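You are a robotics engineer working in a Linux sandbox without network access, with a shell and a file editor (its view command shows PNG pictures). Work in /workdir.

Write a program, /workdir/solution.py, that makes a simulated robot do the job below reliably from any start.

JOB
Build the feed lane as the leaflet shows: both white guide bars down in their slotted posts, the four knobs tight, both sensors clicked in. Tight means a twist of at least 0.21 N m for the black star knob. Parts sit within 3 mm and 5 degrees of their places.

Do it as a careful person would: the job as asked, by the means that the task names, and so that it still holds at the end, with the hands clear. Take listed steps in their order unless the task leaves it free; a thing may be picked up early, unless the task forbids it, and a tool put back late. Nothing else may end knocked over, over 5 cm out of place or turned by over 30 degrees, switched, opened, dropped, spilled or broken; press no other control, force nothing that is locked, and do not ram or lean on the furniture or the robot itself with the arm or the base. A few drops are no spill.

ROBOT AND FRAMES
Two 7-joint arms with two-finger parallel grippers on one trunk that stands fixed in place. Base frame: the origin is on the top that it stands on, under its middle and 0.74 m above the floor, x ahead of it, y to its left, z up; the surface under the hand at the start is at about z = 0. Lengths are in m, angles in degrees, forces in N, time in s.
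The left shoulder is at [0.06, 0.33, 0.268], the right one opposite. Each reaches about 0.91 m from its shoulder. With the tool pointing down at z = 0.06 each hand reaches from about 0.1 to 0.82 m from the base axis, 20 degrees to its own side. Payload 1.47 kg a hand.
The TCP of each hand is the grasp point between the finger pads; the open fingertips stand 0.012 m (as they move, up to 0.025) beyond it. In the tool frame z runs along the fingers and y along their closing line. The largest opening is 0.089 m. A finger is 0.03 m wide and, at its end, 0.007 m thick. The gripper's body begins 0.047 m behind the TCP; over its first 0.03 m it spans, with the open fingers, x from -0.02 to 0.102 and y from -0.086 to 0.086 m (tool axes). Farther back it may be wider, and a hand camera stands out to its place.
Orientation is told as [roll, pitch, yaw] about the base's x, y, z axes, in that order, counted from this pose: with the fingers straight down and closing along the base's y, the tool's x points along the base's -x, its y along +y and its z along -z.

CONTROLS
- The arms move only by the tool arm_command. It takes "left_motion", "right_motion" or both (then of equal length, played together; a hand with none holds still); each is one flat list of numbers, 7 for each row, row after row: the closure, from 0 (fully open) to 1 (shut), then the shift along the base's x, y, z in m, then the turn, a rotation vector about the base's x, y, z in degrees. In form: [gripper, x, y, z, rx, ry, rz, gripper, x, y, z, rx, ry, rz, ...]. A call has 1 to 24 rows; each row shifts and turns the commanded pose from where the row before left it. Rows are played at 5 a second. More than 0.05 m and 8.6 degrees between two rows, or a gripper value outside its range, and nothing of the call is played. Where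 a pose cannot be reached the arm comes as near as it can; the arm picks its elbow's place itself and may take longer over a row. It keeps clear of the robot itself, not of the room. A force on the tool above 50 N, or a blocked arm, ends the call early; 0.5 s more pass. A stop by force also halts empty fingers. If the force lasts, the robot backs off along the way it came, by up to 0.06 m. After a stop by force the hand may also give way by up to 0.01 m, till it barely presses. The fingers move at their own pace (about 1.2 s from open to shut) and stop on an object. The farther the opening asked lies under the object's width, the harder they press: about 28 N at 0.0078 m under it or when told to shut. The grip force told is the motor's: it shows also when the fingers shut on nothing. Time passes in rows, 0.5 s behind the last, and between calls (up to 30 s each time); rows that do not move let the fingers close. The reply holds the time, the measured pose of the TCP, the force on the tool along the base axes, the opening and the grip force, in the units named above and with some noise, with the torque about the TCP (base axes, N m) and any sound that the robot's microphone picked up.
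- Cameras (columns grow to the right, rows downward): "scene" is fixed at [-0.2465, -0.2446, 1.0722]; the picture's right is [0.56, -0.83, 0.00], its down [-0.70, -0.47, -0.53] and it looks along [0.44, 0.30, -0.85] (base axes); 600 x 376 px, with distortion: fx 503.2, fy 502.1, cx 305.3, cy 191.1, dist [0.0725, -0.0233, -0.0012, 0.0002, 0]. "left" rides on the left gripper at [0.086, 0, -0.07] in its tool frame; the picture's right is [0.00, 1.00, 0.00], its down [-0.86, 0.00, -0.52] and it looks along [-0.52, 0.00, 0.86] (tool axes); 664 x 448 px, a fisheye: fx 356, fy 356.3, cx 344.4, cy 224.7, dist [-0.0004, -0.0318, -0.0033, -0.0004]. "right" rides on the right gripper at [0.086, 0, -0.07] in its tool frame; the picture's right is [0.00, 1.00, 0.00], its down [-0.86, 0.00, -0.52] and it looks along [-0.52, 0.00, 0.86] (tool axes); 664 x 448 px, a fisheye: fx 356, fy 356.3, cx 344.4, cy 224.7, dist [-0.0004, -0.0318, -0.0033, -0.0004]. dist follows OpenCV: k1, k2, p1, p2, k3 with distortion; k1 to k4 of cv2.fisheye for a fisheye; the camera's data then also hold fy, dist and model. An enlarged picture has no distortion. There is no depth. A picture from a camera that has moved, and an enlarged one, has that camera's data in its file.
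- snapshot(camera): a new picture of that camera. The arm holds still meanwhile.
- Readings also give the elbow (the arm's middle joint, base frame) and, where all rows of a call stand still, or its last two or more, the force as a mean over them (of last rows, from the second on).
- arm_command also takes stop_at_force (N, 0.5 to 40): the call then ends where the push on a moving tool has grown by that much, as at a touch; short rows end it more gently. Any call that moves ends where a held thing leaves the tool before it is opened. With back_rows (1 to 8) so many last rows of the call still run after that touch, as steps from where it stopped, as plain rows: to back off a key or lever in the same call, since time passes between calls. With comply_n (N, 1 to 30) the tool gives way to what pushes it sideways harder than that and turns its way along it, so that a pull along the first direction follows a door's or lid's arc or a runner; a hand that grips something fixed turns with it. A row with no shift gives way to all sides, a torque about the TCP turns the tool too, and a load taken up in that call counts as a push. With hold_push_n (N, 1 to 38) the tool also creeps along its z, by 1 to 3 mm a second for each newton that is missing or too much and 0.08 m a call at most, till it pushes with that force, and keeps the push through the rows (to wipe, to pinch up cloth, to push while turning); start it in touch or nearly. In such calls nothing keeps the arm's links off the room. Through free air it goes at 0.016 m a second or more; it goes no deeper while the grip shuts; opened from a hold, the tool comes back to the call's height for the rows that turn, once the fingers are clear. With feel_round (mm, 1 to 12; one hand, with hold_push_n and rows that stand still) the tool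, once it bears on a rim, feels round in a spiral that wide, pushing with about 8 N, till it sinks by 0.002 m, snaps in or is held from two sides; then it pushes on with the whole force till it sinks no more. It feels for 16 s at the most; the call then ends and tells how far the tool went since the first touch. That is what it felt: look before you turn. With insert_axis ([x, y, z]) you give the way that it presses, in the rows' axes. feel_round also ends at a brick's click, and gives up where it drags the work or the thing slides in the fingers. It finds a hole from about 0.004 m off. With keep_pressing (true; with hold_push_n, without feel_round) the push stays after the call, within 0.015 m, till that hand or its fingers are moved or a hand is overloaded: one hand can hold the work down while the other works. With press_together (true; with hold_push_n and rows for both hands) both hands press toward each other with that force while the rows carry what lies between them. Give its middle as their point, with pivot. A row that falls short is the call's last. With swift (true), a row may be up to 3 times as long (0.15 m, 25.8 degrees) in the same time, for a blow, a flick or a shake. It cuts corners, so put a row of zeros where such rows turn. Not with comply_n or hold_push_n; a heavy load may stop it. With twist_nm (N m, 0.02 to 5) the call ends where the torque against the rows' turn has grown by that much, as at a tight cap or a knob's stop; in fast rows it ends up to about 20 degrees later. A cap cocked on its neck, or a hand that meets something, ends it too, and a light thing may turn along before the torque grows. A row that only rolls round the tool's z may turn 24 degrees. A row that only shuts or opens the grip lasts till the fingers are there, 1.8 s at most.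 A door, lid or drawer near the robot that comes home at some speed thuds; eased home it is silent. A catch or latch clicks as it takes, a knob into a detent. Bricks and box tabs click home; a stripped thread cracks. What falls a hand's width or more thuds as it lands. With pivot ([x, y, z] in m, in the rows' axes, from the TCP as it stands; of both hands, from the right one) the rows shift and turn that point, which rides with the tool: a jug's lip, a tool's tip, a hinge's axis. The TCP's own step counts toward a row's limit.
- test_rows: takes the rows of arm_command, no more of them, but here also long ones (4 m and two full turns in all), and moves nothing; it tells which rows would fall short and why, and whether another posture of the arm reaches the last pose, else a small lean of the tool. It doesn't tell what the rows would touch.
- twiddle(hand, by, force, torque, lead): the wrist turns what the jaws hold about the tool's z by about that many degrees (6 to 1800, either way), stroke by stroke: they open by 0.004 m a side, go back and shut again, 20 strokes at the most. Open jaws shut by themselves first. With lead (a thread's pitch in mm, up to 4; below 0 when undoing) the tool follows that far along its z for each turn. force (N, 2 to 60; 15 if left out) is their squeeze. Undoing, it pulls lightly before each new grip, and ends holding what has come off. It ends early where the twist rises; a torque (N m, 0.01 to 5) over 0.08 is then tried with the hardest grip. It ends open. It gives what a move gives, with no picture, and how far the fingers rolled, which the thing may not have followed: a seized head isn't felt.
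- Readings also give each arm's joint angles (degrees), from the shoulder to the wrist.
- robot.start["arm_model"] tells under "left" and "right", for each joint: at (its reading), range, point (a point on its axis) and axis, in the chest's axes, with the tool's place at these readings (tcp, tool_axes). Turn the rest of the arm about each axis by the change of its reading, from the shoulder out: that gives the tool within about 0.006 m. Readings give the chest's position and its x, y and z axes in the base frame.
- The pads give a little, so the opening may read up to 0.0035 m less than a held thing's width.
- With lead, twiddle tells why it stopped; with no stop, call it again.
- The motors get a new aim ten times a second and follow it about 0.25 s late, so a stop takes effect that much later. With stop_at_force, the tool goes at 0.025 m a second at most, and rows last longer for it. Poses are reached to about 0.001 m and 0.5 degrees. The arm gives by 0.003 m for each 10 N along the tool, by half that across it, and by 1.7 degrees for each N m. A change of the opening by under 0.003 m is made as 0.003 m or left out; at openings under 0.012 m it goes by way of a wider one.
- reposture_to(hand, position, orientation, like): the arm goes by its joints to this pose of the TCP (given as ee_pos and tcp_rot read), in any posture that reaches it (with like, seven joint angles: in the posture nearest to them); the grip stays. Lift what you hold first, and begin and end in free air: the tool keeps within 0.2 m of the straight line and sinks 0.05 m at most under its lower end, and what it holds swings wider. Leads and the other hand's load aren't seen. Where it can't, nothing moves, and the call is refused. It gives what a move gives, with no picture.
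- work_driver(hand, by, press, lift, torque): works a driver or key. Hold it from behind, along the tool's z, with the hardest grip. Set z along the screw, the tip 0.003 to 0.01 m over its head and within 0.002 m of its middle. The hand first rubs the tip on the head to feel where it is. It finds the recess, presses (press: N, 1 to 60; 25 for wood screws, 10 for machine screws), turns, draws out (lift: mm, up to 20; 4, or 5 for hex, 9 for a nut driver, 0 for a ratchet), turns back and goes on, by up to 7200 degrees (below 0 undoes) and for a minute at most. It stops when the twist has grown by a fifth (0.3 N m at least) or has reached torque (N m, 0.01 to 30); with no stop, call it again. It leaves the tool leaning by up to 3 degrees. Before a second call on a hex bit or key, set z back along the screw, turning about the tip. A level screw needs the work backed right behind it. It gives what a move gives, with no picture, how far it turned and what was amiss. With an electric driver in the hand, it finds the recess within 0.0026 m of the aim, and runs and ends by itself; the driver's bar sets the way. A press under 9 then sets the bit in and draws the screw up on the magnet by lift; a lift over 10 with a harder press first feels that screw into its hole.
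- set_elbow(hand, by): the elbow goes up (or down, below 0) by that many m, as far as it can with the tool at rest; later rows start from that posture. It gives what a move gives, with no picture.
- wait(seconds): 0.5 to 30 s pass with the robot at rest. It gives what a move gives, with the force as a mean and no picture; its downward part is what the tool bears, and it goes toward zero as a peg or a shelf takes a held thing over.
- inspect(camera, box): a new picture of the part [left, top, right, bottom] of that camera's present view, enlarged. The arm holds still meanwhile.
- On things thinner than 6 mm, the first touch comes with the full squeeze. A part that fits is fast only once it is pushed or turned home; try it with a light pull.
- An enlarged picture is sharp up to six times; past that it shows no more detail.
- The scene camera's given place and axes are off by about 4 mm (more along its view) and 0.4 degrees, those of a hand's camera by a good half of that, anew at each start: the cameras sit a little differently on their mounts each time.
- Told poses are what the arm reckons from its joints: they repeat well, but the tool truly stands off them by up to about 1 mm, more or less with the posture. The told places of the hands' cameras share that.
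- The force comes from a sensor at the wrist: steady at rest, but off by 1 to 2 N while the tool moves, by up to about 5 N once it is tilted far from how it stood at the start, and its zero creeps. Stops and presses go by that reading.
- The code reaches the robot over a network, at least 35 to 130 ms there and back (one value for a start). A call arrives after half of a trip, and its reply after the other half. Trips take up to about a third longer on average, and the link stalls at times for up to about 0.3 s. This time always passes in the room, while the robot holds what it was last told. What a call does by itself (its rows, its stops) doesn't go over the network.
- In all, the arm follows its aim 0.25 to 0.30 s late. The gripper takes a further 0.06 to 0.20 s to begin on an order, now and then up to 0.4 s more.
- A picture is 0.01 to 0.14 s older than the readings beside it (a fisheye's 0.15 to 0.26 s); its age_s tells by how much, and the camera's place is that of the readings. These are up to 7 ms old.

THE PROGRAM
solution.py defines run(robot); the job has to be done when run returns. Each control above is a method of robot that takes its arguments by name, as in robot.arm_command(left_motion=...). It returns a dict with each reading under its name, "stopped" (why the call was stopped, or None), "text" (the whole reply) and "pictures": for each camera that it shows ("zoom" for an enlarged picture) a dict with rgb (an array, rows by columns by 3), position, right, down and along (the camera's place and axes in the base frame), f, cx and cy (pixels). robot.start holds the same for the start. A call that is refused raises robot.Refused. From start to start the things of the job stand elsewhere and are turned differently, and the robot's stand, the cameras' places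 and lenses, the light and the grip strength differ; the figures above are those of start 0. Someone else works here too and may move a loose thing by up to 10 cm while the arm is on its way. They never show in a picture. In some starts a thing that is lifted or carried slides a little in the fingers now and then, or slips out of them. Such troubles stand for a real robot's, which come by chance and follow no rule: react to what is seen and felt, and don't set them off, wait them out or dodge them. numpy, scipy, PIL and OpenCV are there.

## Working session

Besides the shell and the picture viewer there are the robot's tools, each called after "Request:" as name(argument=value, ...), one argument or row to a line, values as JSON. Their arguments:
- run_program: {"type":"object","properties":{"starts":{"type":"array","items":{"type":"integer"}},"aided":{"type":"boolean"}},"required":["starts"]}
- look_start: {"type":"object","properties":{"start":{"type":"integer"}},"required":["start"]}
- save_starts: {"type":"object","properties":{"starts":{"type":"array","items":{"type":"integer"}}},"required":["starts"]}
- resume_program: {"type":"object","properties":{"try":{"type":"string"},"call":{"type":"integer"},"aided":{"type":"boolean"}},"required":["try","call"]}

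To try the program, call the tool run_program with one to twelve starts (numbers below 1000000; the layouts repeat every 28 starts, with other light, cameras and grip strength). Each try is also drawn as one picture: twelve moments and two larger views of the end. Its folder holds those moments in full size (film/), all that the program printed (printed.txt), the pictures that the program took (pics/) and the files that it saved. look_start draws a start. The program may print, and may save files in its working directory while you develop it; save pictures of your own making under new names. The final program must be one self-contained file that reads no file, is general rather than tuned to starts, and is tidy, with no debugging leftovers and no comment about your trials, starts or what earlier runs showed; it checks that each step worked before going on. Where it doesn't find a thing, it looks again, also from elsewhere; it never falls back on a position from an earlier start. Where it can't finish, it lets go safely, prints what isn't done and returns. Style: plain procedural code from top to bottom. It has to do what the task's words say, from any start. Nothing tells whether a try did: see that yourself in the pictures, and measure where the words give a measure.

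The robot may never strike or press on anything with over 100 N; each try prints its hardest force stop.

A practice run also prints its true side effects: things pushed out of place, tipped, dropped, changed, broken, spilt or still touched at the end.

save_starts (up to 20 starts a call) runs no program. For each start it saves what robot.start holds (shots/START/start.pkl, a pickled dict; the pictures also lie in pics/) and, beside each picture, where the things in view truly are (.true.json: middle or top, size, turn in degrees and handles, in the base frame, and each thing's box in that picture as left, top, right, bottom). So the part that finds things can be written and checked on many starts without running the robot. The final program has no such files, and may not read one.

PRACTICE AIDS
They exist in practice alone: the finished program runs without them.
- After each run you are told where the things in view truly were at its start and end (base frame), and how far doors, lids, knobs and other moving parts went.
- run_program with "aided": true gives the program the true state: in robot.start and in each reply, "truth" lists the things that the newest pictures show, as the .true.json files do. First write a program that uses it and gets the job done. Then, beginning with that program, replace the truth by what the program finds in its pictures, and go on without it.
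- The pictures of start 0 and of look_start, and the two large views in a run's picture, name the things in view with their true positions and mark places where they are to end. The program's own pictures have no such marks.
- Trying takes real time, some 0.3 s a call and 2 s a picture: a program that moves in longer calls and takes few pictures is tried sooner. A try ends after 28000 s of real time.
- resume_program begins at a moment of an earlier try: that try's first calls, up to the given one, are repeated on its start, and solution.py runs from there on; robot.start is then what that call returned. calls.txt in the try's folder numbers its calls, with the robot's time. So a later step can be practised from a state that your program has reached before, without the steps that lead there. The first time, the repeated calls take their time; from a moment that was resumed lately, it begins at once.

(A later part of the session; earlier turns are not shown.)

```bash
cd /workdir; cat src/g_parts.py src/h_plan.py
```

```text
# ------------------------------------------------------------------ keeping track of the parts

COUNTS = {"bar": 2, "strip": 2, "bridge": 2, "block": 1, "holder": 1, "post": 4, "sensor": 2, "knob": 4}
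# The least colour score and edge support at which a thing counts as seen.
BELIEF = {"bar": (0.55, 0.55), "strip": (0.6, 0.55), "bridge": (0.5, 0.5), "block": (0.5, 0.45),
          "holder": (0.6, 0.46), "post": (0.5, 0.38), "sensor": (0.65, 0.1), "knob": (0.72, 0.25)}
# Where a camera is aimed beside a thing for a close look, and from how far.
CLOSE_VIEWS = [(0, 0, 0.3), (0.07, 0.07, 0.3), (-0.07, -0.07, 0.3), (0.07, -0.07, 0.3), (-0.07, 0.07, 0.3),
               (0, 0, 0.4), (0.13, 0, 0.36), (0, 0.13, 0.36), (0, -0.13, 0.36), (-0.13, 0, 0.36)]
LAYER = 0.16        # nothing on the bench but the leaflet is higher


def held_by(part):
    return next((hand for hand in HANDS if cell.held[hand] is part), None)


def place_of(part):
    return tcp(held_by(part)) @ part.grip if held_by(part) else part.pose


def known_things(*without):
    return [(PLATE, cell.plate), (LEAFLET, cell.leaflet)] + \
        [(SHAPES[part.kind], place_of(part)) for part in cell.parts if not any(part is w for w in without)]


def obstacles(without=None):
    return cell.fixed + [(part.pose, SHAPES[part.kind].half) for part in cell.parts
                         if part is not without and not held_by(part)]


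def travel_boxes():
    return [cell.fixed[0], box((-0.3, -2, 0), (1, 2, LAYER))]


def corners_of(kind, T):
    return carry(T, BOX_CORNERS * SHAPES[kind].half)


def filling(kind):
    """Spheres that fill a thing, in its own frame."""
    half = SHAPES[kind].half
    radius = half.min()
    steps = [np.linspace(radius - h, h - radius, int(np.ceil((h - radius) / radius)) + 1) for h in half]
    points = np.stack(np.meshgrid(*steps), axis=-1).reshape(-1, 3)
    return np.c_[points, np.full(len(points), radius)]


def load_spheres(kind, grip):
    spheres = filling(kind)
    return np.c_[carry(grip, spheres[:, :3]), spheres[:, 3]]


def present_gripper(hand):
    part = cell.held[hand]
    return hand_spheres(finger_gap(hand), load_spheres(part.kind, part.grip) if part else None)


def room_for(kind, T, boxes):
    """The gap between a thing at pose T and the nearest of the boxes."""
    spheres = filling(kind)
    return (box_gaps(carry(T, spheres[:, :3]), boxes) - spheres[:, 3]).min()


def loose(kind=None):
    return [part for part in cell.parts if part.seat is None and not held_by(part) and kind in (None, part.kind)]


def open_count(kind):
    """How many things of a kind are not on a seat yet."""
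    return COUNTS[kind] - sum(part.seat is not None for part in cell.parts if part.kind == kind)


def forget(part):
    """Drops a part from what is known; the next search begins where it was."""
    cell.lost[part.kind], cell.lost_at = place_of(part), place_of(part)[:2, 3] - cell.plate[:2, 3]
    cell.parts = [p for p in cell.parts if p is not part]
    cell.held = {hand: None if held is part else held for hand, held in cell.held.items()}


def rest_spread(kind, T, slack):
    """How far a resting thing's pose may be from the expected one; what has fallen on the plate may lie askew."""
    lift, tilt = (0.004, 4) if over_plate(T[:3, 3]) else (0.0008, 1.5) if fallen(kind, T) else (0.0005, 0.2)
    return slack, slack, lift, tilt, tilt, 1 + 30 * slack / SHAPES[kind].span


def may_lean(kind):
    """Whether a thing of this kind may have come to lie askew, on or against something."""
    return kind in cell.lost and not SHAPES[kind].spins


def solids_beside(kind):
    return cell.fixed[:2] + [(p.pose, SHAPES[p.kind].half) for p in loose() if (kind, p.kind) != ("sensor", "holder")]


def candidates(picture, kind, closer=None):
    """The things of one kind that the picture shows and that are not known yet."""
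    form, things = SHAPES[kind], known_things()
    slack = 0.002 + 0.003 * picture.pose[2, 3]
    least_score, least_support = np.multiply(BELIEF[kind], (0.85, 0.75) if kind in cell.lost else 1)
    for found in suggestions(picture, kind, things):
        best, fits = max(score for score, _ in found), []
        for score, T in found:
            if score > max(best - 0.3 if kind == "sensor" else best - 0.2, least_score):
                spread = rest_spread(kind, T, slack)
                fit = refit(form, seated_in_holder(kind, T, picture), [closer or picture], things, spread, 12)
                fit.score = score
                most_doubt, most_overlap = (0.002, 0.008) if over_plate(T[:3, 3]) else (0.0012, 0.004)
                plausible = may_lean(kind) or fit.support + score > sum(BELIEF[kind]) and \
                    room_for(kind, fit.pose, solids_beside(kind)) > -most_overlap
                if plausible and fit.support > least_support and max(fit.doubt[:2]) < most_doubt:
                    fits.append(fit)
        if fits:
            yield max(fits, key=lambda fit: fit.support + 0.5 * fit.score)


def as_toppled(kind, T):
    """Of the poses in which a fallen post or block looks the same, the one with its top away from where it was lost."""
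    if kind not in ("post", "block") or kind not in cell.lost or not fallen(kind, T):
        return T
    away = T[:3, 3] - carry(cell.lost[kind], (0, 0, -0.05))
    return max((T @ pose(turn=(turn, 0, 0)) for turn in range(0, 360, 180 if kind == "post" else 90)),
               key=lambda A: A[:2, 2] @ away[:2])


def seated_in_holder(kind, T, picture):
    """A sensor that stands in the holder is higher than on the bench, so nearer to the camera."""
    for holder in loose("holder") if kind == "sensor" and T[2, 2] > 0.9 else ():
        if room_for(kind, T, [(holder.pose, SHAPES["holder"].half)]) < -0.013:
            toward = picture.pose[:3, 3] - carry(T, (0, 0, 0.02))
            return nudged(T, toward / toward[2] * 0.005)
    return T


def notice(picture, but=None):
    """Adds the things that are new in the picture."""
    for kind in COUNTS:
        for fit in candidates(picture, kind) if kind != but and open_count(kind) else ():
            log("new", kind, fit.pose[:3, 3], fit.score, fit.support)  # dbg
            sure = kind != "sensor" and kind not in cell.lost and fit.support > BELIEF[kind][1] + 0.04
            cell.parts.append(SimpleNamespace(kind=kind, pose=fit.pose, seat=None, fast=False, sure=sure))


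def fit_askew(kind, guesses, pictures):
    """The pose near one of the guesses, level or leaning, that fits pictures from several sides; None if none does."""
    form, things, fits = SHAPES[kind], known_things(), []
    most_doubt = 0.0012 if form.colour == "light" else 0.003        # many other things are light, too
    for T in guesses:
        fits.append(refit(form, T, pictures, things, rest_spread(kind, T, 0.003)))
        fits[-1].support += 0.04
        for lean in [(0, 0, 0), *(20 * np.vstack([np.eye(3), -np.eye(3)])[np.tile(np.abs(T[2, :3]) < 0.75, 2)])]:
            start = T @ pose(turn=lean)
            if form.span < 0.1:
                start = raised(start, corners_of(kind, T)[:, 2].min() - corners_of(kind, start)[:, 2].min())
            rough = refit(form, start, pictures, things, (0.006, 0.006, 0.008, 8, 8, 5), 100)
            fits.append(refit(form, rough.pose, pictures, things, (0.002, 0.002, 0.003, 3, 3, 2)))
    fits = [fit for fit in fits if room_for(kind, fit.pose, solids_beside(kind)) > -0.008 and
            corners_of(kind, fit.pose)[:, 2].min() > -0.004 and max(fit.doubt[:3]) < most_doubt]
    best = max(fits, key=lambda fit: fit.support * np.sqrt(fit.evidence), default=None)
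    log("askew", kind, len(guesses), len(pictures), *([best.pose[:3, 3], best.pose[2, :3], best.support] if best else []))  # dbg
    return best if best and best.support > BELIEF[kind][1] else None


def make_sure(part):
    """Looks at a doubtful part from close by: from above and, if need be, from its sides."""
    def middle(T):
        return outline_points(kind, T)[1].mean(axis=0)

    kind, form, leaning = part.kind, SHAPES[part.kind], may_lean(part.kind)
    spot, pictures, fits = middle(part.pose), [], []
    cell.parts = [p for p in cell.parts if p is not part]
    for *aside, distance in CLOSE_VIEWS:
        picture = view_from_above(spot, np.clip(3.2 * form.span, distance, 0.42), aside)
        if picture and len(visible_edges(picture, form, part.pose, known_things())[0]) > 0.15 * len(form.edges):
            pictures.append(picture)
            closer = enlargement(picture.hand, spot + max(form.span, 0.05) * BOX_CORNERS[:4] * (1, 1, 0))
            keep([picture, closer], "sure", kind, part.pose)  # dbg
            fits += [fit for fit in candidates(picture, kind, closer) if norm((middle(fit.pose) - spot)[:2]) < 0.05]
        if len(pictures) == 3 or fits and not leaning:
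            break
    if leaning:
        guesses = [fit.pose for fit in fits] + [part.pose] + [part.pose @ pose(turn=(90, 0, 0))] * (kind == "strip")
        fits = [fit_askew(kind, guesses, pictures)] if len(pictures) > 1 else []
    for fit in filter(None, fits):
        log("sure", kind, fit.pose[:3, 3], fit.pose[:3, 2], fit.support)  # dbg
        cell.parts.append(SimpleNamespace(kind=kind, pose=as_toppled(kind, fit.pose), seat=None, fast=False, sure=True))
    for picture in pictures[:1]:
        notice(picture, but=kind)


def missing():
    return [kind for kind, count in COUNTS.items() if sum(part.kind == kind for part in cell.parts) < count]


def survey(wanted, everywhere=True):
    """Looks where a thing was lost, then over the whole bench, then again from other places,
    until all things of the wanted kinds are known."""
    first = [(0.18, 0.15), (0.25, 0.42), (0.05, 0.42), (-0.12, 0.42), (-0.12, 0.15),
             (-0.12, -0.15), (0.18, -0.15), (0.25, -0.42), (0.05, -0.42), (-0.12, -0.42)]
    further = [(x, side * y) for side in (1, -1) for y in (0.0, 0.28, 0.55) for x in (0.3, 0.12, -0.03, -0.2)]
    views = [] if cell.lost_at is None else \
        [(*cell.lost_at, 0.4)] + [(*(cell.lost_at + 0.08 * corner), 0.34) for corner in CORNERS]
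    views += [(*p, 0.48) for p in first if everywhere] + [(*p, 0.34) for p in further if everywhere]
    for view in views + [None]:
        for part in loose():
            matters = part.kind in wanted or over_plate(part.pose[:3, 3])
            if matters and not part.sure and not (view and set(missing()) & set(wanted)):
                make_sure(part)
        if not view or not set(missing()) & set(wanted):
            break
        picture = view_from_above(carry(cell.plate, (*view[:2], 0)), view[2])
        if picture:
            keep([picture], "survey", "plate", cell.plate)  # dbg
            notice(picture)
    cell.lost, cell.lost_at = {kind: T for kind, T in cell.lost.items() if kind in missing()}, None


def calibrate():
    """Finds how each hand's camera sits on its mount by looking at the plate from several sides."""
    for hand, side in zip(HANDS, (1, -1)):
        pictures = []
        for y, yaw in ((0.13, -70), (0.13, 70), (0.0, 0), (-0.13, 0)):
            point = carry(cell.plate, (0, side * y, PLATE_TOP))
            if aim_camera(hand, point, 0.33, yaws_near(yaw)[:5]):
                around = np.vstack([BOX_CORNERS[:4] * (0.085, 0.08, 0), BOX_CORNERS[4:] * (0.055, 0.04, 0.13)])
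                pictures.append(enlargement(hand, point + around))
        cell.mount[hand], plate, used = solve_mount(pictures)
        log("mount", hand, cell.mount[hand][:3, 3] * 1000, plate[:3, 3], used)  # dbg
        if used < 2:
            raise Trouble(f"the {hand} camera could not be calibrated")
        set_plate(plate)


# ------------------------------------------------------------------ planning grasps

ORDER = ("strip", "block", "post", "bar", "bridge", "knob", "sensor")
CLEAR_HEIGHT = LAYER + 0.03
ALL_ROUND = range(0, 360, 30)
SYMMETRIES = {"post": (0,), "knob": ALL_ROUND, "sensor": ALL_ROUND}
# Ways to hold a part for fitting: its kind, the turns about its z at which the fingers close on it, its width there,
# the tool's tilts, where the fingertips go (along the tool's x, and up), and a cost.
GRIPS = [("strip", (0, 180), 0.018, (0, 15, -15), (0.04, -0.002), 0),
         ("block", (90, 270), 0.0216, (0, 15, -15), (0, 0.013), 0),
         ("block", (0, 180), 0.0536, (30, -30, 45, -45), (0, 0.012), 0),
         ("post", (0, 180), 0.034, (0, 15, -15, 30, -30), (0, 0.022), 0),
         ("post", (90, 270), 0.04, (15, -15, 30, -30), (0, 0.022), 2),      # a tilted pad spans the slot
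         ("bar", (0, 180), 0.0216, (0, 15, -15), (0, 0.013), 0),
         ("bridge", (90, 270), 0.044, (0, 15, -15), (0, -0.004), 0),
         ("knob", ALL_ROUND, 0.03, (0,), (0, -0.004), 0),
         ("sensor", ALL_ROUND, 0.021, (0, 45, -45, 55, -55), (0, 0.005), 0)]


def seats(kind):
    """Where the parts of a kind belong, in the plate's frame."""
    middle = POCKET_FLOOR + SHAPES[kind].half[2]
    post_top = POCKET_FLOOR + 2 * SHAPES["post"].half[2]
    bridge_top = post_top + 2 * SHAPES["bridge"].half[2]
    return {"strip": [flat(x, 0, middle, 90) for x in (-0.02, 0.02)],
            "block": [flat(0, -0.165, middle, 90)],
            "post": [flat(x, y, middle, -90 * np.sign(y)) for x, y in CORNERS * (0.052, 0.159)],
            "bar": [flat(x, 0, PLATE_TOP + SHAPES["bar"].half[2], 90) for x in (0.052, -0.052)],
            "bridge": [flat(0, y, (post_top + bridge_top) / 2, 90) for y in (-0.166, 0.166)],
            "knob": [flat(x, y, bridge_top + SHAPES["knob"].half[2]) for x, y in STUDS],
            "sensor": [flat(0, y, bridge_top + 0.003) for y in (-0.166, 0.166)]}[kind]


def tilted_tool(tips, tilt, width):
    """The tool with its fingertips at a point, closing along y and tilted about that line."""
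    return pose(tips, (0, tilt, 0)) @ DOWN @ pose((0, 0, -tip_reach(width)))


def seat_grasps(kind):
    """Ways to hold a part while it is fitted, as poses of the tool in the part's frame."""
    found = []
    for _, turns, width, tilts, (along, height), cost in (grip for grip in GRIPS if grip[0] == kind):
        for tilt, turn in product(tilts, turns):
            if kind == "sensor":        # the pads stay off the flange
                tips = (0, 0, height - 0.001 * bool(tilt) + 0.0077 * abs(np.tan(np.radians(tilt))))
            else:                       # the pads' lower corner stays at one height
                tips = (-along, 0, height + 0.0135 * abs(np.sin(np.radians(tilt))))
            found.append(SimpleNamespace(tool=flat(yaw=turn) @ tilted_tool(tips, tilt, width), width=width, cost=cost))
    return found


def squared(kind, T, line):
    """An angular thing's pose once the fingers have closed on it along a line of its own, which they keep level."""
    way = T[:3, :3] @ line
    if SHAPES[kind].spins or abs(way[2]) > 0.67:
        return T
    return nudged(T, turn=np.degrees(np.arcsin(way[2])) * unit(np.cross((0, 0, 1), way)))


def as_gripped(kind, T, grasp, skew):
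    return nudged(squared(kind, T, grasp.tool[:3, 1]), turn=(0, 0, skew))
< truncated lines 296-400 >
...{},
                               cost=grasp.cost + abs(skew) / 5 + slant_cost(tool) - 200 * min(room, 0.012) - 50 * spare)
    return None


def place_move(part, grasp, T):
    """How the hand sets a part down at pose T and leaves it; None if it has no room."""
    tool = T @ grasp.tool
    if slant_of(tool) > 62:
        return None
    gripper, boxes = hand_spheres(grasp.width + 0.008), near_boxes(part, tool)
    start = cleared(tool, np.vstack([gripper, load_spheres(part.kind, inv(grasp.tool))]))
    poses = [start, tool, backed(tool, 0.04), cleared(backed(tool, 0.04), gripper)]
    room = hand_room(poses, gripper, boxes)
    if room < 0.001:
        return None
    return SimpleNamespace(poses=poses, tool=tool, gap=grasp.width + 0.008, goal=T, boxes=boxes, routes={},
                           cost=slant_cost(tool) - 100 * min(room, 0.012))


def slant_cost(tool):
    return slant_of(tool) / 15 + (slant_of(tool) / 30) ** 2


def route_of(hand, move, near=None):
    if hand not in move.routes:
        move.routes[hand] = plan_route(hand, move, near)
    return move.routes[hand]


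def easiest(options, tries=30):
    """The routes of the option (cost, hand, moves) that is cheapest with the arm's postures counted in, or None."""
    def least_cost(option):
        cost, hand, moves = option
        return cost + sum(getattr(move.routes[hand], "cost", np.inf) for move in moves if hand in move.routes)

    best, least = None, np.inf
    for _ in range(min(tries, len(options))):
        options = sorted(options, key=least_cost)
        _, hand, moves = option = options.pop(0)
        if least_cost(option) >= least - 0.5:
            break
        routes = [route_of(hand, moves[0])]
        routes += [route_of(hand, move, routes[0].way[-1]) for move in moves[1:] if routes[0]]
        if least_cost(option) < least:
            best, least = routes, least_cost(option)
    return best


def picks_of(part, grasps, T):
    """The hands and moves that can take a part from pose T, the easiest first."""
    skews = (0, 15, -15, 30, -30, 45, -45) if part.kind == "sensor" and T[2, 2] < 0.9 else (0,)
    holds = [(grasp, skew) for grasp, skew in product(grasps, skews) if not skew or grasp.width < 0.03]
    moves = filter(None, (pick_move(part, grasp, T, skew) for grasp, skew in holds))
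    options = [(move.cost + strain(hand, move), hand, move)
               for move in moves for hand in HANDS if setbacks(hand, move) < 2]
    return sorted((option for option in options if np.isfinite(option[0])), key=lambda option: option[0])


def turned_copies(kind, T):
    return [T @ flat(yaw=turn) for turn in SYMMETRIES.get(kind, (0, 180))]


def plan_transfer(part, picks, goals, tries=30):
    """The easiest of the picks after which the same hand can set the part down at one of the goals."""
    options = []
    for cost, hand, pick in picks:
        for place in filter(None, (place_move(part, pick.grasp, goal) for goal in goals)):
            turn = apart(pick.tool, place.tool)[1]
            options.append((cost + place.cost + strain(hand, place) + turn / 200, hand, (pick, place)))
    routes = easiest(options, tries)
    return routes and SimpleNamespace(route=routes[0], goals=goals, cost=sum(route.cost for route in routes))


def plan_fitting(part, T, seat, tries=30):
    return plan_transfer(part, picks_of(part, seat_grasps(part.kind), T), turned_copies(part.kind, seat), tries)


def free_spots(part, target, boxes):
    """Places on the bench that are clear of the boxes, those between the arms and toward the target first."""
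    xs, ys = np.arange(0.13, cell.wall_x - 0.14, 0.015), cell.plate[1, 3] + np.arange(-0.54, 0.55, 0.015)
    points = np.stack(np.meshgrid(xs, ys, [0.005]), axis=-1).reshape(-1, 3)
    room = box_gaps(points, boxes) - np.sort(SHAPES[part.kind].half)[1 - (part.kind == "bar")]
    columns = np.array([(0.03, 0, 0)] + [arm.points[0] * (1, 1, 0) for arm in cell.arms.values()])
    crowding = np.maximum(0.2 - norm(points[:, None] - columns, axis=2).min(axis=1), 0)
    remoteness = np.abs(points[:, 1] - target[1] / 3) + 0.3 * np.abs(points[:, 0] - 0.3)
    cost, chosen = remoteness + 2 * crowding - 5 * np.minimum(room, 0.07), []
    spacing, count = (0.04, 80) if SHAPES[part.kind].span > 0.1 else (0.08, 10)     # long things fit at few
    for k in np.argsort(cost):
        if room[k] > 0.02 and len(chosen) < count and all(norm(points[k, :2] - c) > spacing for c in chosen):
            chosen.append(points[k, :2])
    return chosen


def levelled(part):
    """How a part would rest on the bench with the side down that it has down now."""
    up = np.argmax(np.abs(part.pose[2, :3]))
    level = Rotation.align_vectors([np.sign(part.pose[2, up]) * np.array([0, 0, 1])], [part.pose[:3, up]])[0]
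    return nudged(part.pose, (0, 0, SHAPES[part.kind].half[up]) - part.pose[:3, 3], level.as_rotvec(degrees=True))


def free_poses(part, target, rests=None, keep_out=()):
    """Poses on free bench in these rests, or else upright and as the part rests now. They keep off the robot's columns
    and the places where things were lost."""
    rests = rests or SHAPES[part.kind].rests[:1] + [levelled(part)] * int(part.pose[2, 2] < 0.9)
    columns = [(pose(arm.points[0] * (1, 1, 0)), np.array([0.07, 0.07, 0.3])) for arm in cell.arms.values()]
    boxes = obstacles(part) + columns + [box((-0.12, -0.055, 0), (0.08, 0.055, 0.3)), *keep_out]
    boxes += [(pose(T[:3, 3] * (1, 1, 0)), np.array([0.08, 0.08, 0.1])) for T in cell.lost.values()]
    poses = [flat(*spot, 0, yaw) @ rest for spot in free_spots(part, target, boxes)
             for rest in rests for yaw in (0, 90, 180, 270, 45, 135, 225, 315)]
    return [T for T in poses if room_for(part.kind, T, boxes) > 0.018 and
            (np.abs(corners_of(part.kind, T)[:, :2] - cell.bench.mean(axis=0)) < np.ptp(cell.bench, axis=0) / 2).all()]


def reachable_picks(part, T):
    """Yields a few different picks that can be made of a part that rests at pose T."""
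    counts = {}
    for option in picks_of(part, seat_grasps(part.kind) + bench_grasps(part.kind, T), T)[:160]:
        _, hand, move = option
        sort = hand, T[2, 2] < 0.9 and move.grasp.tool[2, 2] < -0.4
        if counts.get(sort, 0) < 3 and route_of(hand, move):
            counts[sort] = counts.get(sort, 0) + 1 / max(route_of(hand, move).cost - 1, 1)
            yield option


def can_take(part, T):
    return any(reachable_picks(part, T))


def at_its_turn(planner, part, *arguments):
    """Plans for the time when all the kinds that come before this part are fitted."""
    parts, earlier = cell.parts, ORDER[:ORDER.index(part.kind)]
    cell.parts = [p for p in parts if p.kind not in earlier] + \
        [SimpleNamespace(kind=kind, pose=cell.plate @ T, seat=n) for kind in earlier for n, T in enumerate(seats(kind))]
    plan = planner(part, *arguments)
    cell.parts = parts
    return plan


def plan_relay(part, seat, keep_out):
    """A transfer to a place on the bench from which the part can go to its seat; its cost counts both ways."""
    picks, plans = list(reachable_picks(part, part.pose)), []
    for T in free_poses(part, seat[:3, 3], None, keep_out) if picks else ():
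        plan = plan_transfer(part, picks, [T], 10)
        onward = plan and at_its_turn(plan_fitting, part, T, seat, 4)
        if onward:
            plan.cost += onward.cost + (T[2, 2] < 0.9)
            plans.append(plan)
            if min(p.cost for p in plans) < 1 + len(plans):
                break
    return min(plans, key=lambda p: p.cost, default=None)


def can_right(part, T):
    """Whether a part that lies at pose T is easy to take in a hold in which it can be stood up."""
    upright = [flat(*T[:2, 3], 0, yaw) @ SHAPES[part.kind].rests[0] for yaw in (0, 90, 180, 270)]
    grasps = [grasp for grasp in bench_grasps(part.kind, T) if any(place_move(part, grasp, goal) for goal in upright)]
    return any(getattr(route_of(hand, move), "cost", np.inf) < 3 for _, hand, move in picks_of(part, grasps, T)[:4])


def plan_righting(part, seat):
    """A transfer that stands a fallen part up; failing that, one that lays it where that can be done.
    An upturned knob is first laid on its side; a strip is tipped over its edge."""
    form, best, least = SHAPES[part.kind], None, np.inf
    picks = picks_of(part, seat_grasps(part.kind) + bench_grasps(part.kind, part.pose), part.pose)
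    if part.kind == "strip":
        rests = [lying(0.014, (37 * np.sign(part.pose[2, 1]), 0, 0))]
    else:
        rests = [form.falls[0] if part.pose[2, 2] < -0.9 else form.rests[0], levelled(part)]
    for rest, drawback in zip(rests, (0, 12)):
        if least > drawback + 2:
            goals = free_poses(part, seat[:3, 3], [rest])
            if abs(rest[2, 2]) < 0.7:
                goals = islice((T for T in goals if can_right(part, T)), 4)
            if part.pose[2, 2] < -0.9 and not drawback:
                goals = (copy for T in goals for copy in turned_copies(part.kind, T))
            suited = sorted(picks, key=lambda option: option[0] + slant_cost(rest @ option[2].grasp.tool))
            plan = plan_transfer(part, suited[:40], list(goals)[:48], 80)
            if plan and plan.cost + drawback < least:
                best, least = plan, plan.cost + drawback
    return best


def slides(part, boxes):
    """Free straight ways for a low part to slide, the most promising first; a strip slides only lengthwise."""
    here, found = room_for(part.kind, part.pose, boxes), []
    lengthwise = [yaw_of(part.pose) + way + skew for way in (0, 180) for skew in (0, 2, -2, 3.5, -3.5)]
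    shortest, step, headings = (0.015, 0.01, lengthwise) if part.kind == "strip" else (0.03, 0.023, range(0, 360, 15))
    for length, heading in product(np.arange(shortest, 0.15, step), headings):
        shift = length * flat(yaw=heading)[:3, 0]
        rooms = [room_for(part.kind, nudged(part.pose, k * shift), boxes) for k in np.linspace(0.1, 1, 10)]
        if min(rooms) > min(here, 0.004) - 0.001:
            found.append((0.2 * length - min(rooms[-1], 0.04), heading, shift))
    return [option[1:] for option in sorted(found, key=lambda option: option[0])]


def push_starts(part, heading, boxes):
    """Where the shut fingers can stand behind a part to push it that way: a cost, the pose and the gap to the part.
    They push with the flat of a finger near the bench or, if need be, with their edges or from over the plate."""
    gripper, steps, body = hand_spheres(0), np.arange(0.18, 0, -0.002), [(part.pose, SHAPES[part.kind].half)]
    inward, found = flat(yaw=heading)[:3, 0], []

    def gaps(T):
        return box_gaps(carry(T, gripper[:, :3]) - steps[:, None, None] * inward, body) - gripper[:, 3]

    riding = 10 * norm(np.cross(inward, part.pose[:3, 2])) * (part.kind == "sensor")       # up its round side
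    manners = [(90, 0.003, 0), (0, 0.003, 2), (90, PLATE_TOP + 0.0025, 3 + riding)][:1 if part.kind == "strip" else 3]
    leans = 0, 20, -20, 40, -40
    for (side, level, cost), flip, lean, tilt in product(manners, (0, 180), leans, (*leans, 55, -55)):
        frame = flat(*part.pose[:2, 3], 0, heading + side + flip)
        tool = frame @ pose(turn=(lean, 0, 0)) @ pose(turn=(0, tilt, 0)) @ DOWN
        if slant_of(tool) > 57 or part.kind == "strip" and lean and tilt:       # a corner would steer it aside
            continue
        tool = raised(tool, level - (carry(tool, gripper[:, :3])[:, 2] - gripper[:, 3]).min())
        tool = nudged(tool, -tool[:3, 2] * (1, 1, 0) * (level + 0.009 - tool[2, 3]) / tool[2, 2])
        for aside in 0.004 * np.array([0, 1, -1, 2, -2, 3, -3]):
            T = nudged(tool, aside * np.cross(inward, (0, 0, 1)))
            touch, sphere = next(iter(np.argwhere(gaps(T) < 0)), (0, 0))
            start = min(np.cumprod(gaps(backed(T, 0.015 * k)).min(axis=1) > 0.003).sum() for k in range(4)) - 1
            if start < 0 or not 0 < touch - start < 16 or gripper[sphere, 2] < -0.01:
                break
            T = nudged(T, -inward * steps[start])
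            if hand_room([T], gripper, boxes) > 0.002:
                found.append((cost + slant_cost(T) + 100 * abs(aside), T, steps[start] - steps[touch] + 0.003))
                break
    return found


def push_move(tool, shift, boxes):
    """How the shut fingers come down to a pose, go on by a shift and leave; None if they have no room."""
    gripper, out = hand_spheres(0), backed(tool, 0.045)
    poses = [cleared(out, gripper), out, tool, *(nudged(T, shift) for T in (tool, out, cleared(out, gripper)))]
    return None if hand_room(poses, gripper, boxes) < 0.002 else SimpleNamespace(
        poses=poses, tool=tool, gap=0, boxes=boxes, routes={})


def plan_push(part):
    """A route to push a low part over the bench to where it can be taken, or None."""
    boxes, starts, best, least = near_boxes(part, part.pose), {}, None, np.inf
    low = corners_of(part.kind, part.pose)[:, 2].max() < 0.043
    for tried, (heading, shift) in enumerate(slides(part, boxes) if low else ()):
        if least < 4 + tried / 3:
            break
        if heading not in starts:
            starts[heading] = push_starts(part, heading, boxes)
        moves = [(cost, push_move(T, shift + gap * unit(shift), boxes)) for cost, T, gap in starts[heading]]
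        options = [(cost + strain(hand, move), hand, (move,))
                   for cost, move in moves if move for hand in HANDS if not setbacks(hand, move)]
        pick = options and next(reachable_picks(part, nudged(part.pose, shift)), None)
        routes = pick and easiest(options, 60)
        if routes:
            cost = next(c for c, move in moves if move is routes[0].move) / 2
            cost += routes[0].cost + route_of(*pick[1:]).cost
            if cost < least:
                best, least = routes[0], cost
    return best


def plan_reach(part, height, gap, tilts=(0,), swing=0):
    """A route that takes the TCP down on a fitted part's axis, till the fingertips are at a height over its middle,
    with room to swing that far each way."""
    options = []
    for yaw, tilt in product(range(0, 360, 15), tilts):
        tips = (0, 0, height + 0.0135 * abs(np.sin(np.radians(tilt))))
        tool = part.pose @ flat(yaw=yaw) @ tilted_tool(tips, tilt, gap)
        tool[:2, 3] = part.pose[:2, 3]
        poses = [cleared(tool, hand_spheres(gap))] + [nudged(tool, turn=(0, 0, k * swing)) for k in (0, 1, -1)]
        move = SimpleNamespace(poses=poses, tool=tool, gap=gap, boxes=near_boxes(part, tool), routes={})
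        if hand_room(poses, hand_spheres(gap), move.boxes) > 0.001:
            options += [(strain(hand, move) + slant_cost(tool) + apart(tcp(hand), tool)[0] +
                         apart(tcp(hand), tool)[1] / 200, hand, (move,)) for hand in HANDS]
    routes = easiest(options, 100)
    if not routes:
        cell.setbacks = []
        raise Trouble(f"the {part.kind} cannot be reached on its seat")
    return routes[0]
```

```bash
cd /workdir; sed -n 1,330p src/i_work.py
```

```text
# ------------------------------------------------------------------ picking up and setting down

def feel_toward(hand, T, push, step):
    """A straight move that ends at a touch; tells whether it did."""
    touched = bool(play(hand, rows_through(hand, [T], step, 2) + still(hand), stop_at_force=push))
    check_hold(hand)
    return touched


def press(hand, push, rows=(), **options):
    """Creeps straight down until the tool pushes that hard, and keeps the push through the rows."""
    stopped = play(hand, still(hand, 2) + list(rows), hold_push_n=push, insert_axis=[0, 0, -1], **options)
    log("  pressed", push, options or "", (stopped or "")[:70], force(hand), extras())  # dbg
    check_hold(hand)


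def slipped(hand):
    return bool(cell.held[hand]) and finger_gap(hand) < cell.held[hand].grasp.width - 0.006


def check_hold(hand):
    if slipped(hand):
        raise Trouble(f"the {cell.held[hand].kind} slipped out of the fingers")


def locate(part, pictures, slack):
    """Corrects a loose part's pose from close pictures; raises Trouble if it is not there any more."""
    spread = np.maximum(rest_spread(part.kind, part.pose, slack), (0, 0, 0.001, 0, 0, 0))
    if part.kind == "sensor":
        spread[3:5] = 3 if part.pose[2, 2] < 0.9 else 0.5
    if part.kind == "bar" and slack < 0.002:        # from close by its ends are out of sight
        spread[0] = 0.0001
    frame = flat(*part.pose[:3, 3], yaw_of(part.pose))
    fit = refit(SHAPES[part.kind], part.pose, pictures, known_things(part), spread, 40, frame)
    log("locate", part.kind, carry(inv(frame), fit.pose[:3, 3]) * 1000, turn_between(part.pose, fit.pose), fit.support, fit.shares[:2], fit.doubt[:3] * 1000)  # dbg
    keep(pictures, "locate", part.kind, fit.pose)  # dbg
    if fit.support < max(0.75 * BELIEF[part.kind][1], 0.2) or fit.shares[:2].min() < 0.12:
        forget(part)
        raise Trouble(f"the {part.kind} is not where it was seen")
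    part.pose = fit.pose


def look_again(hand, part):
    """Makes sure of a part, and of what lies round it, from where the hand hovers."""
    play(hand, still(hand))
    picture = snapshot(hand)
    try:
        locate(part, [picture], 0.003)
    finally:
        notice(picture)


def pick(part, route):
    hand, grasp = route.hand, route.move.grasp
    report(f"The {hand} hand takes the {part.kind} at {part.pose[:3, 3].round(3)}.")
    go_to(route)
    cell.closure[hand] = 1 - route.move.gap / FULL_GAP
    look_again(hand, part)
    move = pick_move(part, grasp, part.pose, route.move.skew)
    if not move:
        raise Trouble(f"there is no room round the {part.kind}")
    start, out, tool, *lifts = move.poses[1:]
    cell.closure[hand] = 1 - move.gap / FULL_GAP
    glide(hand, start, raised(out, 0.025))
    locate(part, [enlargement(hand, corners_of(part.kind, part.pose))], 0.001)
    tool, back = as_gripped(part.kind, part.pose, grasp, move.skew) @ grasp.tool, apart(out, tool)[0]
    if hand_room([tcp(hand), backed(tool, back), tool], hand_spheres(move.gap), move.boxes) < 0:
        raise Trouble(f"there is no room round the {part.kind}")
    if feel_toward(hand, backed(tool, back), 5, 0.005) or feel_toward(hand, tool, 5, 0.005):
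        forget(part)
        raise Trouble(f"the fingers met something on the way to the {part.kind}")
    offset, idle = carry(inv(tcp(hand)), tool[:3, 3]), torque(hand)
    set_gap(hand, grasp.width - 0.01)
    part.pose = as_gripped(part.kind, part.pose, grasp, move.skew)
    play(hand, still(hand, 2))
    log("grip", finger_gap(hand) * 1000, offset * 1000, force(hand))  # dbg
    if not -0.004 < finger_gap(hand) - grasp.width < 0.003:
        forget(part)
        raise Trouble(f"the fingers did not close on the {part.kind} as expected")
    if part.kind == "strip" and abs(finger_gap(hand) - grasp.width) > 0.001:        # it is 2 mm wider than high
        part.pose = part.pose @ pose(turn=(-90 if fallen(part.kind, part.pose) else 90, 0, 0))
        raise Trouble("the strip lies on another side than it seemed")
    if part.kind in ("strip", "block", "bridge"):       # long things may have been moved lengthwise in the meantime
        locate(part, [snapshot(hand)], 0.001)
    part.grip, part.grasp, cell.held[hand] = pose(offset * (1, 0, 1)) @ inv(grasp.tool), grasp, part
    tool, *lifts = (nudged(tcp(hand), (T - move.tool)[:3, 3]) for T in (move.tool, *lifts))
    glide(hand, lifts[0], step=0.005)
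    if part.kind == "bar" and norm(torque(hand) - idle) > 0.2:
        glide(hand, tool, step=0.005)
        forget(part)
        raise Trouble("the bar was not taken by its middle")
    glide(hand, *lifts[1:], step=0.02)
    check_hold(hand)


def shove(part, route):
    """Pushes a part over the bench with the shut fingers, and looks where it went."""
    hand, (_, out, tool, end, *_) = route.hand, route.move.poses
    report(f"The {hand} hand pushes the {part.kind} at {part.pose[:3, 3].round(3)}.")
    go_to(route)
    cell.setbacks.append(cell.trying)
    glide(hand, out)
    if not feel_toward(hand, tool, 5, 0.005):
        jammed = feel_toward(hand, end, 8, 0.004)
        log("pushed", jammed, (tcp(hand)[:3, 3] - tool[:3, 3]) * 1000, force(hand))  # dbg
        glide(hand, nudged(tcp(hand), 0.004 * unit((tool - end)[:3, 3])))
    forget(part)
    rise(hand)
    survey([part.kind], everywhere=False)


def measure_grip(hand, pictures):
    """Corrects the pose of the held part in the fingers, where it may have slid or turned."""
    part = cell.held[hand]
    form, things, tool = SHAPES[part.kind], known_things(part), tcp(hand)
    lengthwise = 0.02 if part.kind == "bar" else 1      # the ends of a held bar are out of sight
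    fits = [refit(form, tool @ part.grip, pictures, things,
                  (lengthwise * slide, 0.0005, slide, 0.3, turn, 0.3), starts, tool)
            for slide, turn, starts in ((0.001, 1, 24), (0.005, 6, 100))]
    fit = fits[1] if fits[1].support > fits[0].support + 0.05 and fits[1].evidence > fits[0].evidence else fits[0]
    change = inv(tool) @ fit.pose @ inv(part.grip)
    log("in hand", change[:3, 3] * 1000, turn_between(np.eye(4), change), np.array([f.support for f in fits]), fit.shares[:3])  # dbg
    keep(pictures, "grip", part.kind, fit.pose)  # dbg
    part.grip = inv(tool) @ fit.pose


def hover(hand, goal, height, more=()):
    """Holds the part that high over the goal, and measures how it sits in the fingers from pictures that also cover
    more points; gives the pictures. If it has turned far, the arm's way is planned anew."""
    part = cell.held[hand]
    for _ in range(3):
        glide(hand, raised(goal @ inv(part.grip), height))
        pictures = [snapshot(hand), enlargement(hand, np.vstack([corners_of(part.kind, place_of(part)), *more]))]
        measure_grip(hand, pictures)
        if apart(inv(part.grip), part.grasp.tool)[1] < 10:
            return pictures
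        log("turned in the fingers")  # dbg
        part.grasp = SimpleNamespace(tool=inv(part.grip), width=part.grasp.width)
        rise(hand)
        bring(hand, [goal])
    raise Trouble(f"the {part.kind} keeps turning in the fingers")


def let_go(hand):
    part = cell.held[hand]
    part.pose = place_of(part)
    set_gap(hand, part.grasp.width + 0.008)
    cell.held[hand] = None
    rise(hand)


def rise(hand):
    """Draws the hand up until it, and what it holds, is over everything on the bench.
    It steps aside first if the robot itself is in the way."""
    part, gripper = cell.held[hand], present_gripper(hand)
    if cleared(tcp(hand), gripper)[2, 3] < tcp(hand)[2, 3] + 0.015:
        return
    glide(hand, raised(tcp(hand), 0.02) if part else backed(tcp(hand), 0.04), step=0.01, slack=0.025)
    ways = [[cleared(tcp(hand), gripper)]]
    for length, heading in product((0.025, 0.05), range(0, 360, 45)):
        aside = nudged(tcp(hand), length * flat(yaw=heading)[:3, 0])
        if hand_room([tcp(hand), aside, cleared(aside, gripper)], gripper, obstacles(part)) > 0.002:
            ways.append([aside, cleared(aside, gripper)])
    glide(hand, *next((way for way in ways if passable(hand, way)), ways[0]), step=0.01 if part else 0.03, slack=0.012)


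def bring(hand, goals):
    """Carries the held part over one of the goals, and tells which."""
    part = cell.held[hand]
    moves = filter(None, (place_move(part, part.grasp, goal) for goal in goals))
    options = [(move.cost + strain(hand, move) + apart(tcp(hand), move.tool)[1] / 200, hand, (move,)) for move in moves]
    routes = easiest(options, 80)
    if not routes:
        raise Trouble(f"the {part.kind} cannot be brought to its place")
    go_to(routes[0])
    check_hold(hand)
    return routes[0].move.goal


def set_down(hand, goals):
    """Puts the held part on the bench at one of the goals."""
    part, goal = cell.held[hand], bring(hand, goals)
    for height in (place_of(part)[2, 3] - goal[2, 3], 0.04):
        hover(hand, goal, height)
    tool = goal @ inv(part.grip)
    if feel_toward(hand, raised(tool, 0.012), 5, 0.005):
        raise Trouble(f"something lies where the {part.kind} was to be put")
    feel_toward(hand, raised(tool, -0.015), 3, 0.002)
    log("set down", (tcp(hand)[:3, 3] - tool[:3, 3]) * 1000)  # dbg
    let_go(hand)
    part.pose = goal


# ------------------------------------------------------------------ fitting

# How far above its seat a part can first meet what it goes on or into.
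ENTRY = {"strip": 0.005, "block": 0.005, "post": 0.134, "bar": 0.1, "bridge": 0.029, "knob": 0.009, "sensor": 0.024}
# How high a part may still seem to stand when it is down; the pockets are only 5 mm deep.
SEATED = {"strip": 0.0012, "block": 0.0022, "post": 0.0022, "bar": 0.006,
          "bridge": 0.004, "knob": 0.0035, "sensor": 0.004}
# The least edge support at which a part counts as seen on its seat.
ON_SEAT = {"strip": 0.5, "block": 0.52, "post": 0.27, "bar": 0.55, "bridge": 0.43, "knob": 0.3, "sensor": 0.3}
THREAD = 0.008      # how far a knob goes down as it is screwed on
TWIST, SWING = 0.35, 30     # N m to which a knob is tightened; degrees to each side of a stroke by hand


def measure_base(kind, pictures, near):
    """The shift that takes what a part goes on from where it is known to where these pictures show it."""
    form, T, things = PLATE, cell.plate, known_things()[1:]
    if kind == "sensor":
        bridge = min((p for p in cell.parts if p.kind == "bridge"), key=lambda p: norm(p.pose[:3, 3] - near))
        form, T, things = SHAPES["bridge"], bridge.pose, known_things(bridge)
    fit = refit(form, T, pictures, things, (0.001, 0.001, 0.001, 0.1, 0.1, 0.2), 40, pose(near))
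    shift = fit.pose @ inv(T)
    log("base", (carry(shift, near) - near) * 1000, turn_between(np.eye(4), shift), fit.support, fit.doubt[:3] * 1000)  # dbg
    keep(pictures, "plate", "bridge" if kind == "sensor" else "plate", fit.pose)  # dbg
    return shift if fit.support > 0.25 else np.eye(4)


def line_up(hand, goal):
    """Looks at the held part and its place, and brings it just over the entry. Gives the tool's pose for the goal."""
    part = cell.held[hand]
    entry = ENTRY[part.kind]
    mouth = carry(goal, (0, 0, entry - SHAPES[part.kind].half[2]))
    pictures = hover(hand, goal, entry + 0.025, mouth + 0.03 * BOX_CORNERS[:4] * (1, 1, 0))
    if part.kind != "bar":          # a held bar hides the plate
        goal = measure_base(part.kind, pictures, mouth) @ goal
    tool = goal @ inv(part.grip)
    glide(hand, raised(tool, entry + 0.008), step=0.01)
    return tool


def height_over(hand, tool):
    return tcp(hand)[2, 3] - tool[2, 3]


def work_down(hand, goal):
    """Lowers the held part until it bears at the goal, feeling round wherever it catches."""
    kind = cell.held[hand].kind
    for _ in range(4):
        tool = line_up(hand, goal)
        if not feel_toward(hand, raised(tool, ENTRY[kind] - 0.02), 4, 0.002) and ENTRY[kind] > 0.016:
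            feel_toward(hand, raised(tool, -0.01), 5, 0.004)
        log("sank", height_over(hand, tool) * 1000, force(hand))  # dbg
        before = np.inf
        while height_over(hand, tool) < before - 0.002:
            before = height_over(hand, tool)
            for push, options in ((5, {}), (10, {"feel_round": 4})):
                press(hand, push, **options)
                log("  at", (tcp(hand)[:3, 3] - tool[:3, 3]) * 1000)  # dbg
                if height_over(hand, tool) < SEATED[kind]:
                    return
        glide(hand, raised(tcp(hand), ENTRY[kind] + 0.012 - height_over(hand, tool)), step=0.008, slack=0.02)
    raise Trouble(f"the {kind} does not go in")


def lower_bar(hand, goal):
    """Lowers a bar into both slots. An end that lands on its post twists the wrist; the bar then moves away from it."""
    entry, stride, last = ENTRY["bar"], 0.002, 0
    for _ in range(7):
        tool = line_up(hand, goal)
        idle = torque(hand)
        glide(hand, raised(tool, entry - 0.004), step=0.002)
        lever = np.cross((0, 0, 1), torque(hand) - idle) @ goal[:3, 0]
        log("bar lever", lever, torque(hand) - idle, force(hand))  # dbg
        if abs(lever) < 0.13:
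            for _ in range(7):
                feel_toward(hand, raised(tcp(hand), -0.008 - height_over(hand, tool)), 7, 0.004)
                log("sank", height_over(hand, tool) * 1000, force(hand), torque(hand) - idle)  # dbg
                if height_over(hand, tool) < SEATED["bar"]:
                    return
                glide(hand, nudged(tcp(hand), 0.001 * unit(force(hand) * (1, 1, 0))))
            break
        stride, last = stride / 2 if lever * last < 0 else stride, lever
        goal = goal @ pose((-stride * np.sign(lever), 0, 0))
        glide(hand, raised(tcp(hand), entry + 0.015 - height_over(hand, tool)), step=0.008)
    raise Trouble("the bar does not go in")


def shows_colour(picture, kind, T):
    """Whether the top of a part at pose T has the part's colour, as far as the picture shows it."""
    form, eye = SHAPES[kind], picture.pose[:3, 3]
    inset = np.maximum(0.4 * form.half, form.half - 0.008)[:2]
    marks = rectangle(-0.006, 0, 0.008, 0.01) if kind == "post" else CORNERS * inset
    pixels = to_top_view(eye, carry(T, np.c_[marks, np.full(4, form.half[2])]))[None]
    colours, free = colour_maps(picture)
    return not colours or (sample(np.float32(free & ~colours[form.colour]), pixels) > 0.5).sum() < 2


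def check_seat(hand, part, goal):
    """Looks whether a part that was let go sits at the goal, and raises Trouble if not."""
    corners = corners_of(part.kind, goal)
    views = [[snapshot(hand), enlargement(hand, corners)]]
    if part.kind in ("strip", "block", "post"):     # whether it is down in its pocket shows only from the side
        sides = [goal[:3, 3] + way * tcp(hand)[:3, 1] for way in (0.13, -0.13)]
        if any(aim_camera(hand, side, 0.27, yaws_near(present_yaw(hand))) for side in sides):
            views.append([snapshot(hand), enlargement(hand, corners)])
    for view in views:
        back = inv(measure_base(part.kind, view, goal[:3, 3]))
        for picture in view:
            picture.pose, picture.fingers = back @ picture.pose, [(form, back @ T) for form, T in picture.fingers]
    # The block's rounded edges are misleading in an enlargement.
    pictures = [picture for view in views for picture in view[:1 if part.kind == "block" else 2]]
    fit = refit(SHAPES[part.kind], goal, pictures, known_things(part), (0.001, 0.001, 0.003, 1, 1, 0.5), 60)
    shift, angle = fit.pose[:3, 3] - goal[:3, 3], apart(goal, fit.pose)[1]
    log("seat", part.kind, shift * 1000, turn_between(goal, fit.pose), fit.support, fit.doubt[:3] * 1000)  # dbg
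    keep(pictures, "after", part.kind, fit.pose)  # dbg
    # An empty seat shares many edges with an angular part.
    coloured = SHAPES[part.kind].spins or all(shows_colour(view[0], part.kind, fit.pose) for view in views)
    if fit.support < ON_SEAT[part.kind] or not coloured:
        forget(part)
        raise Trouble(f"the {part.kind} is not on its seat")
    if part.kind == "strip":        # one end may ride on the pocket's rim
        shift[2] += SHAPES["strip"].half[0] * abs(fit.pose[2, 0])
    if norm(shift[:2]) > 0.003 or shift[2] > SEATED[part.kind] + 0.0008 or angle > 5:
        part.pose = fit.pose if part.seat is None else goal
        raise Trouble(f"the {part.kind} does not sit right")


def fit_in(hand, goals, seat):
    """Puts the held part on its seat. Knobs and sensors have yet to be made fast after that."""
    part, goal = cell.held[hand], bring(hand, goals)
    resting = raised(goal, THREAD) if part.kind == "knob" else goal
    cell.heard = ""
    try:
        (lower_bar if part.kind == "bar" else work_down)(hand, resting)
    except Trouble:
        play(hand, still(hand, 4))
```

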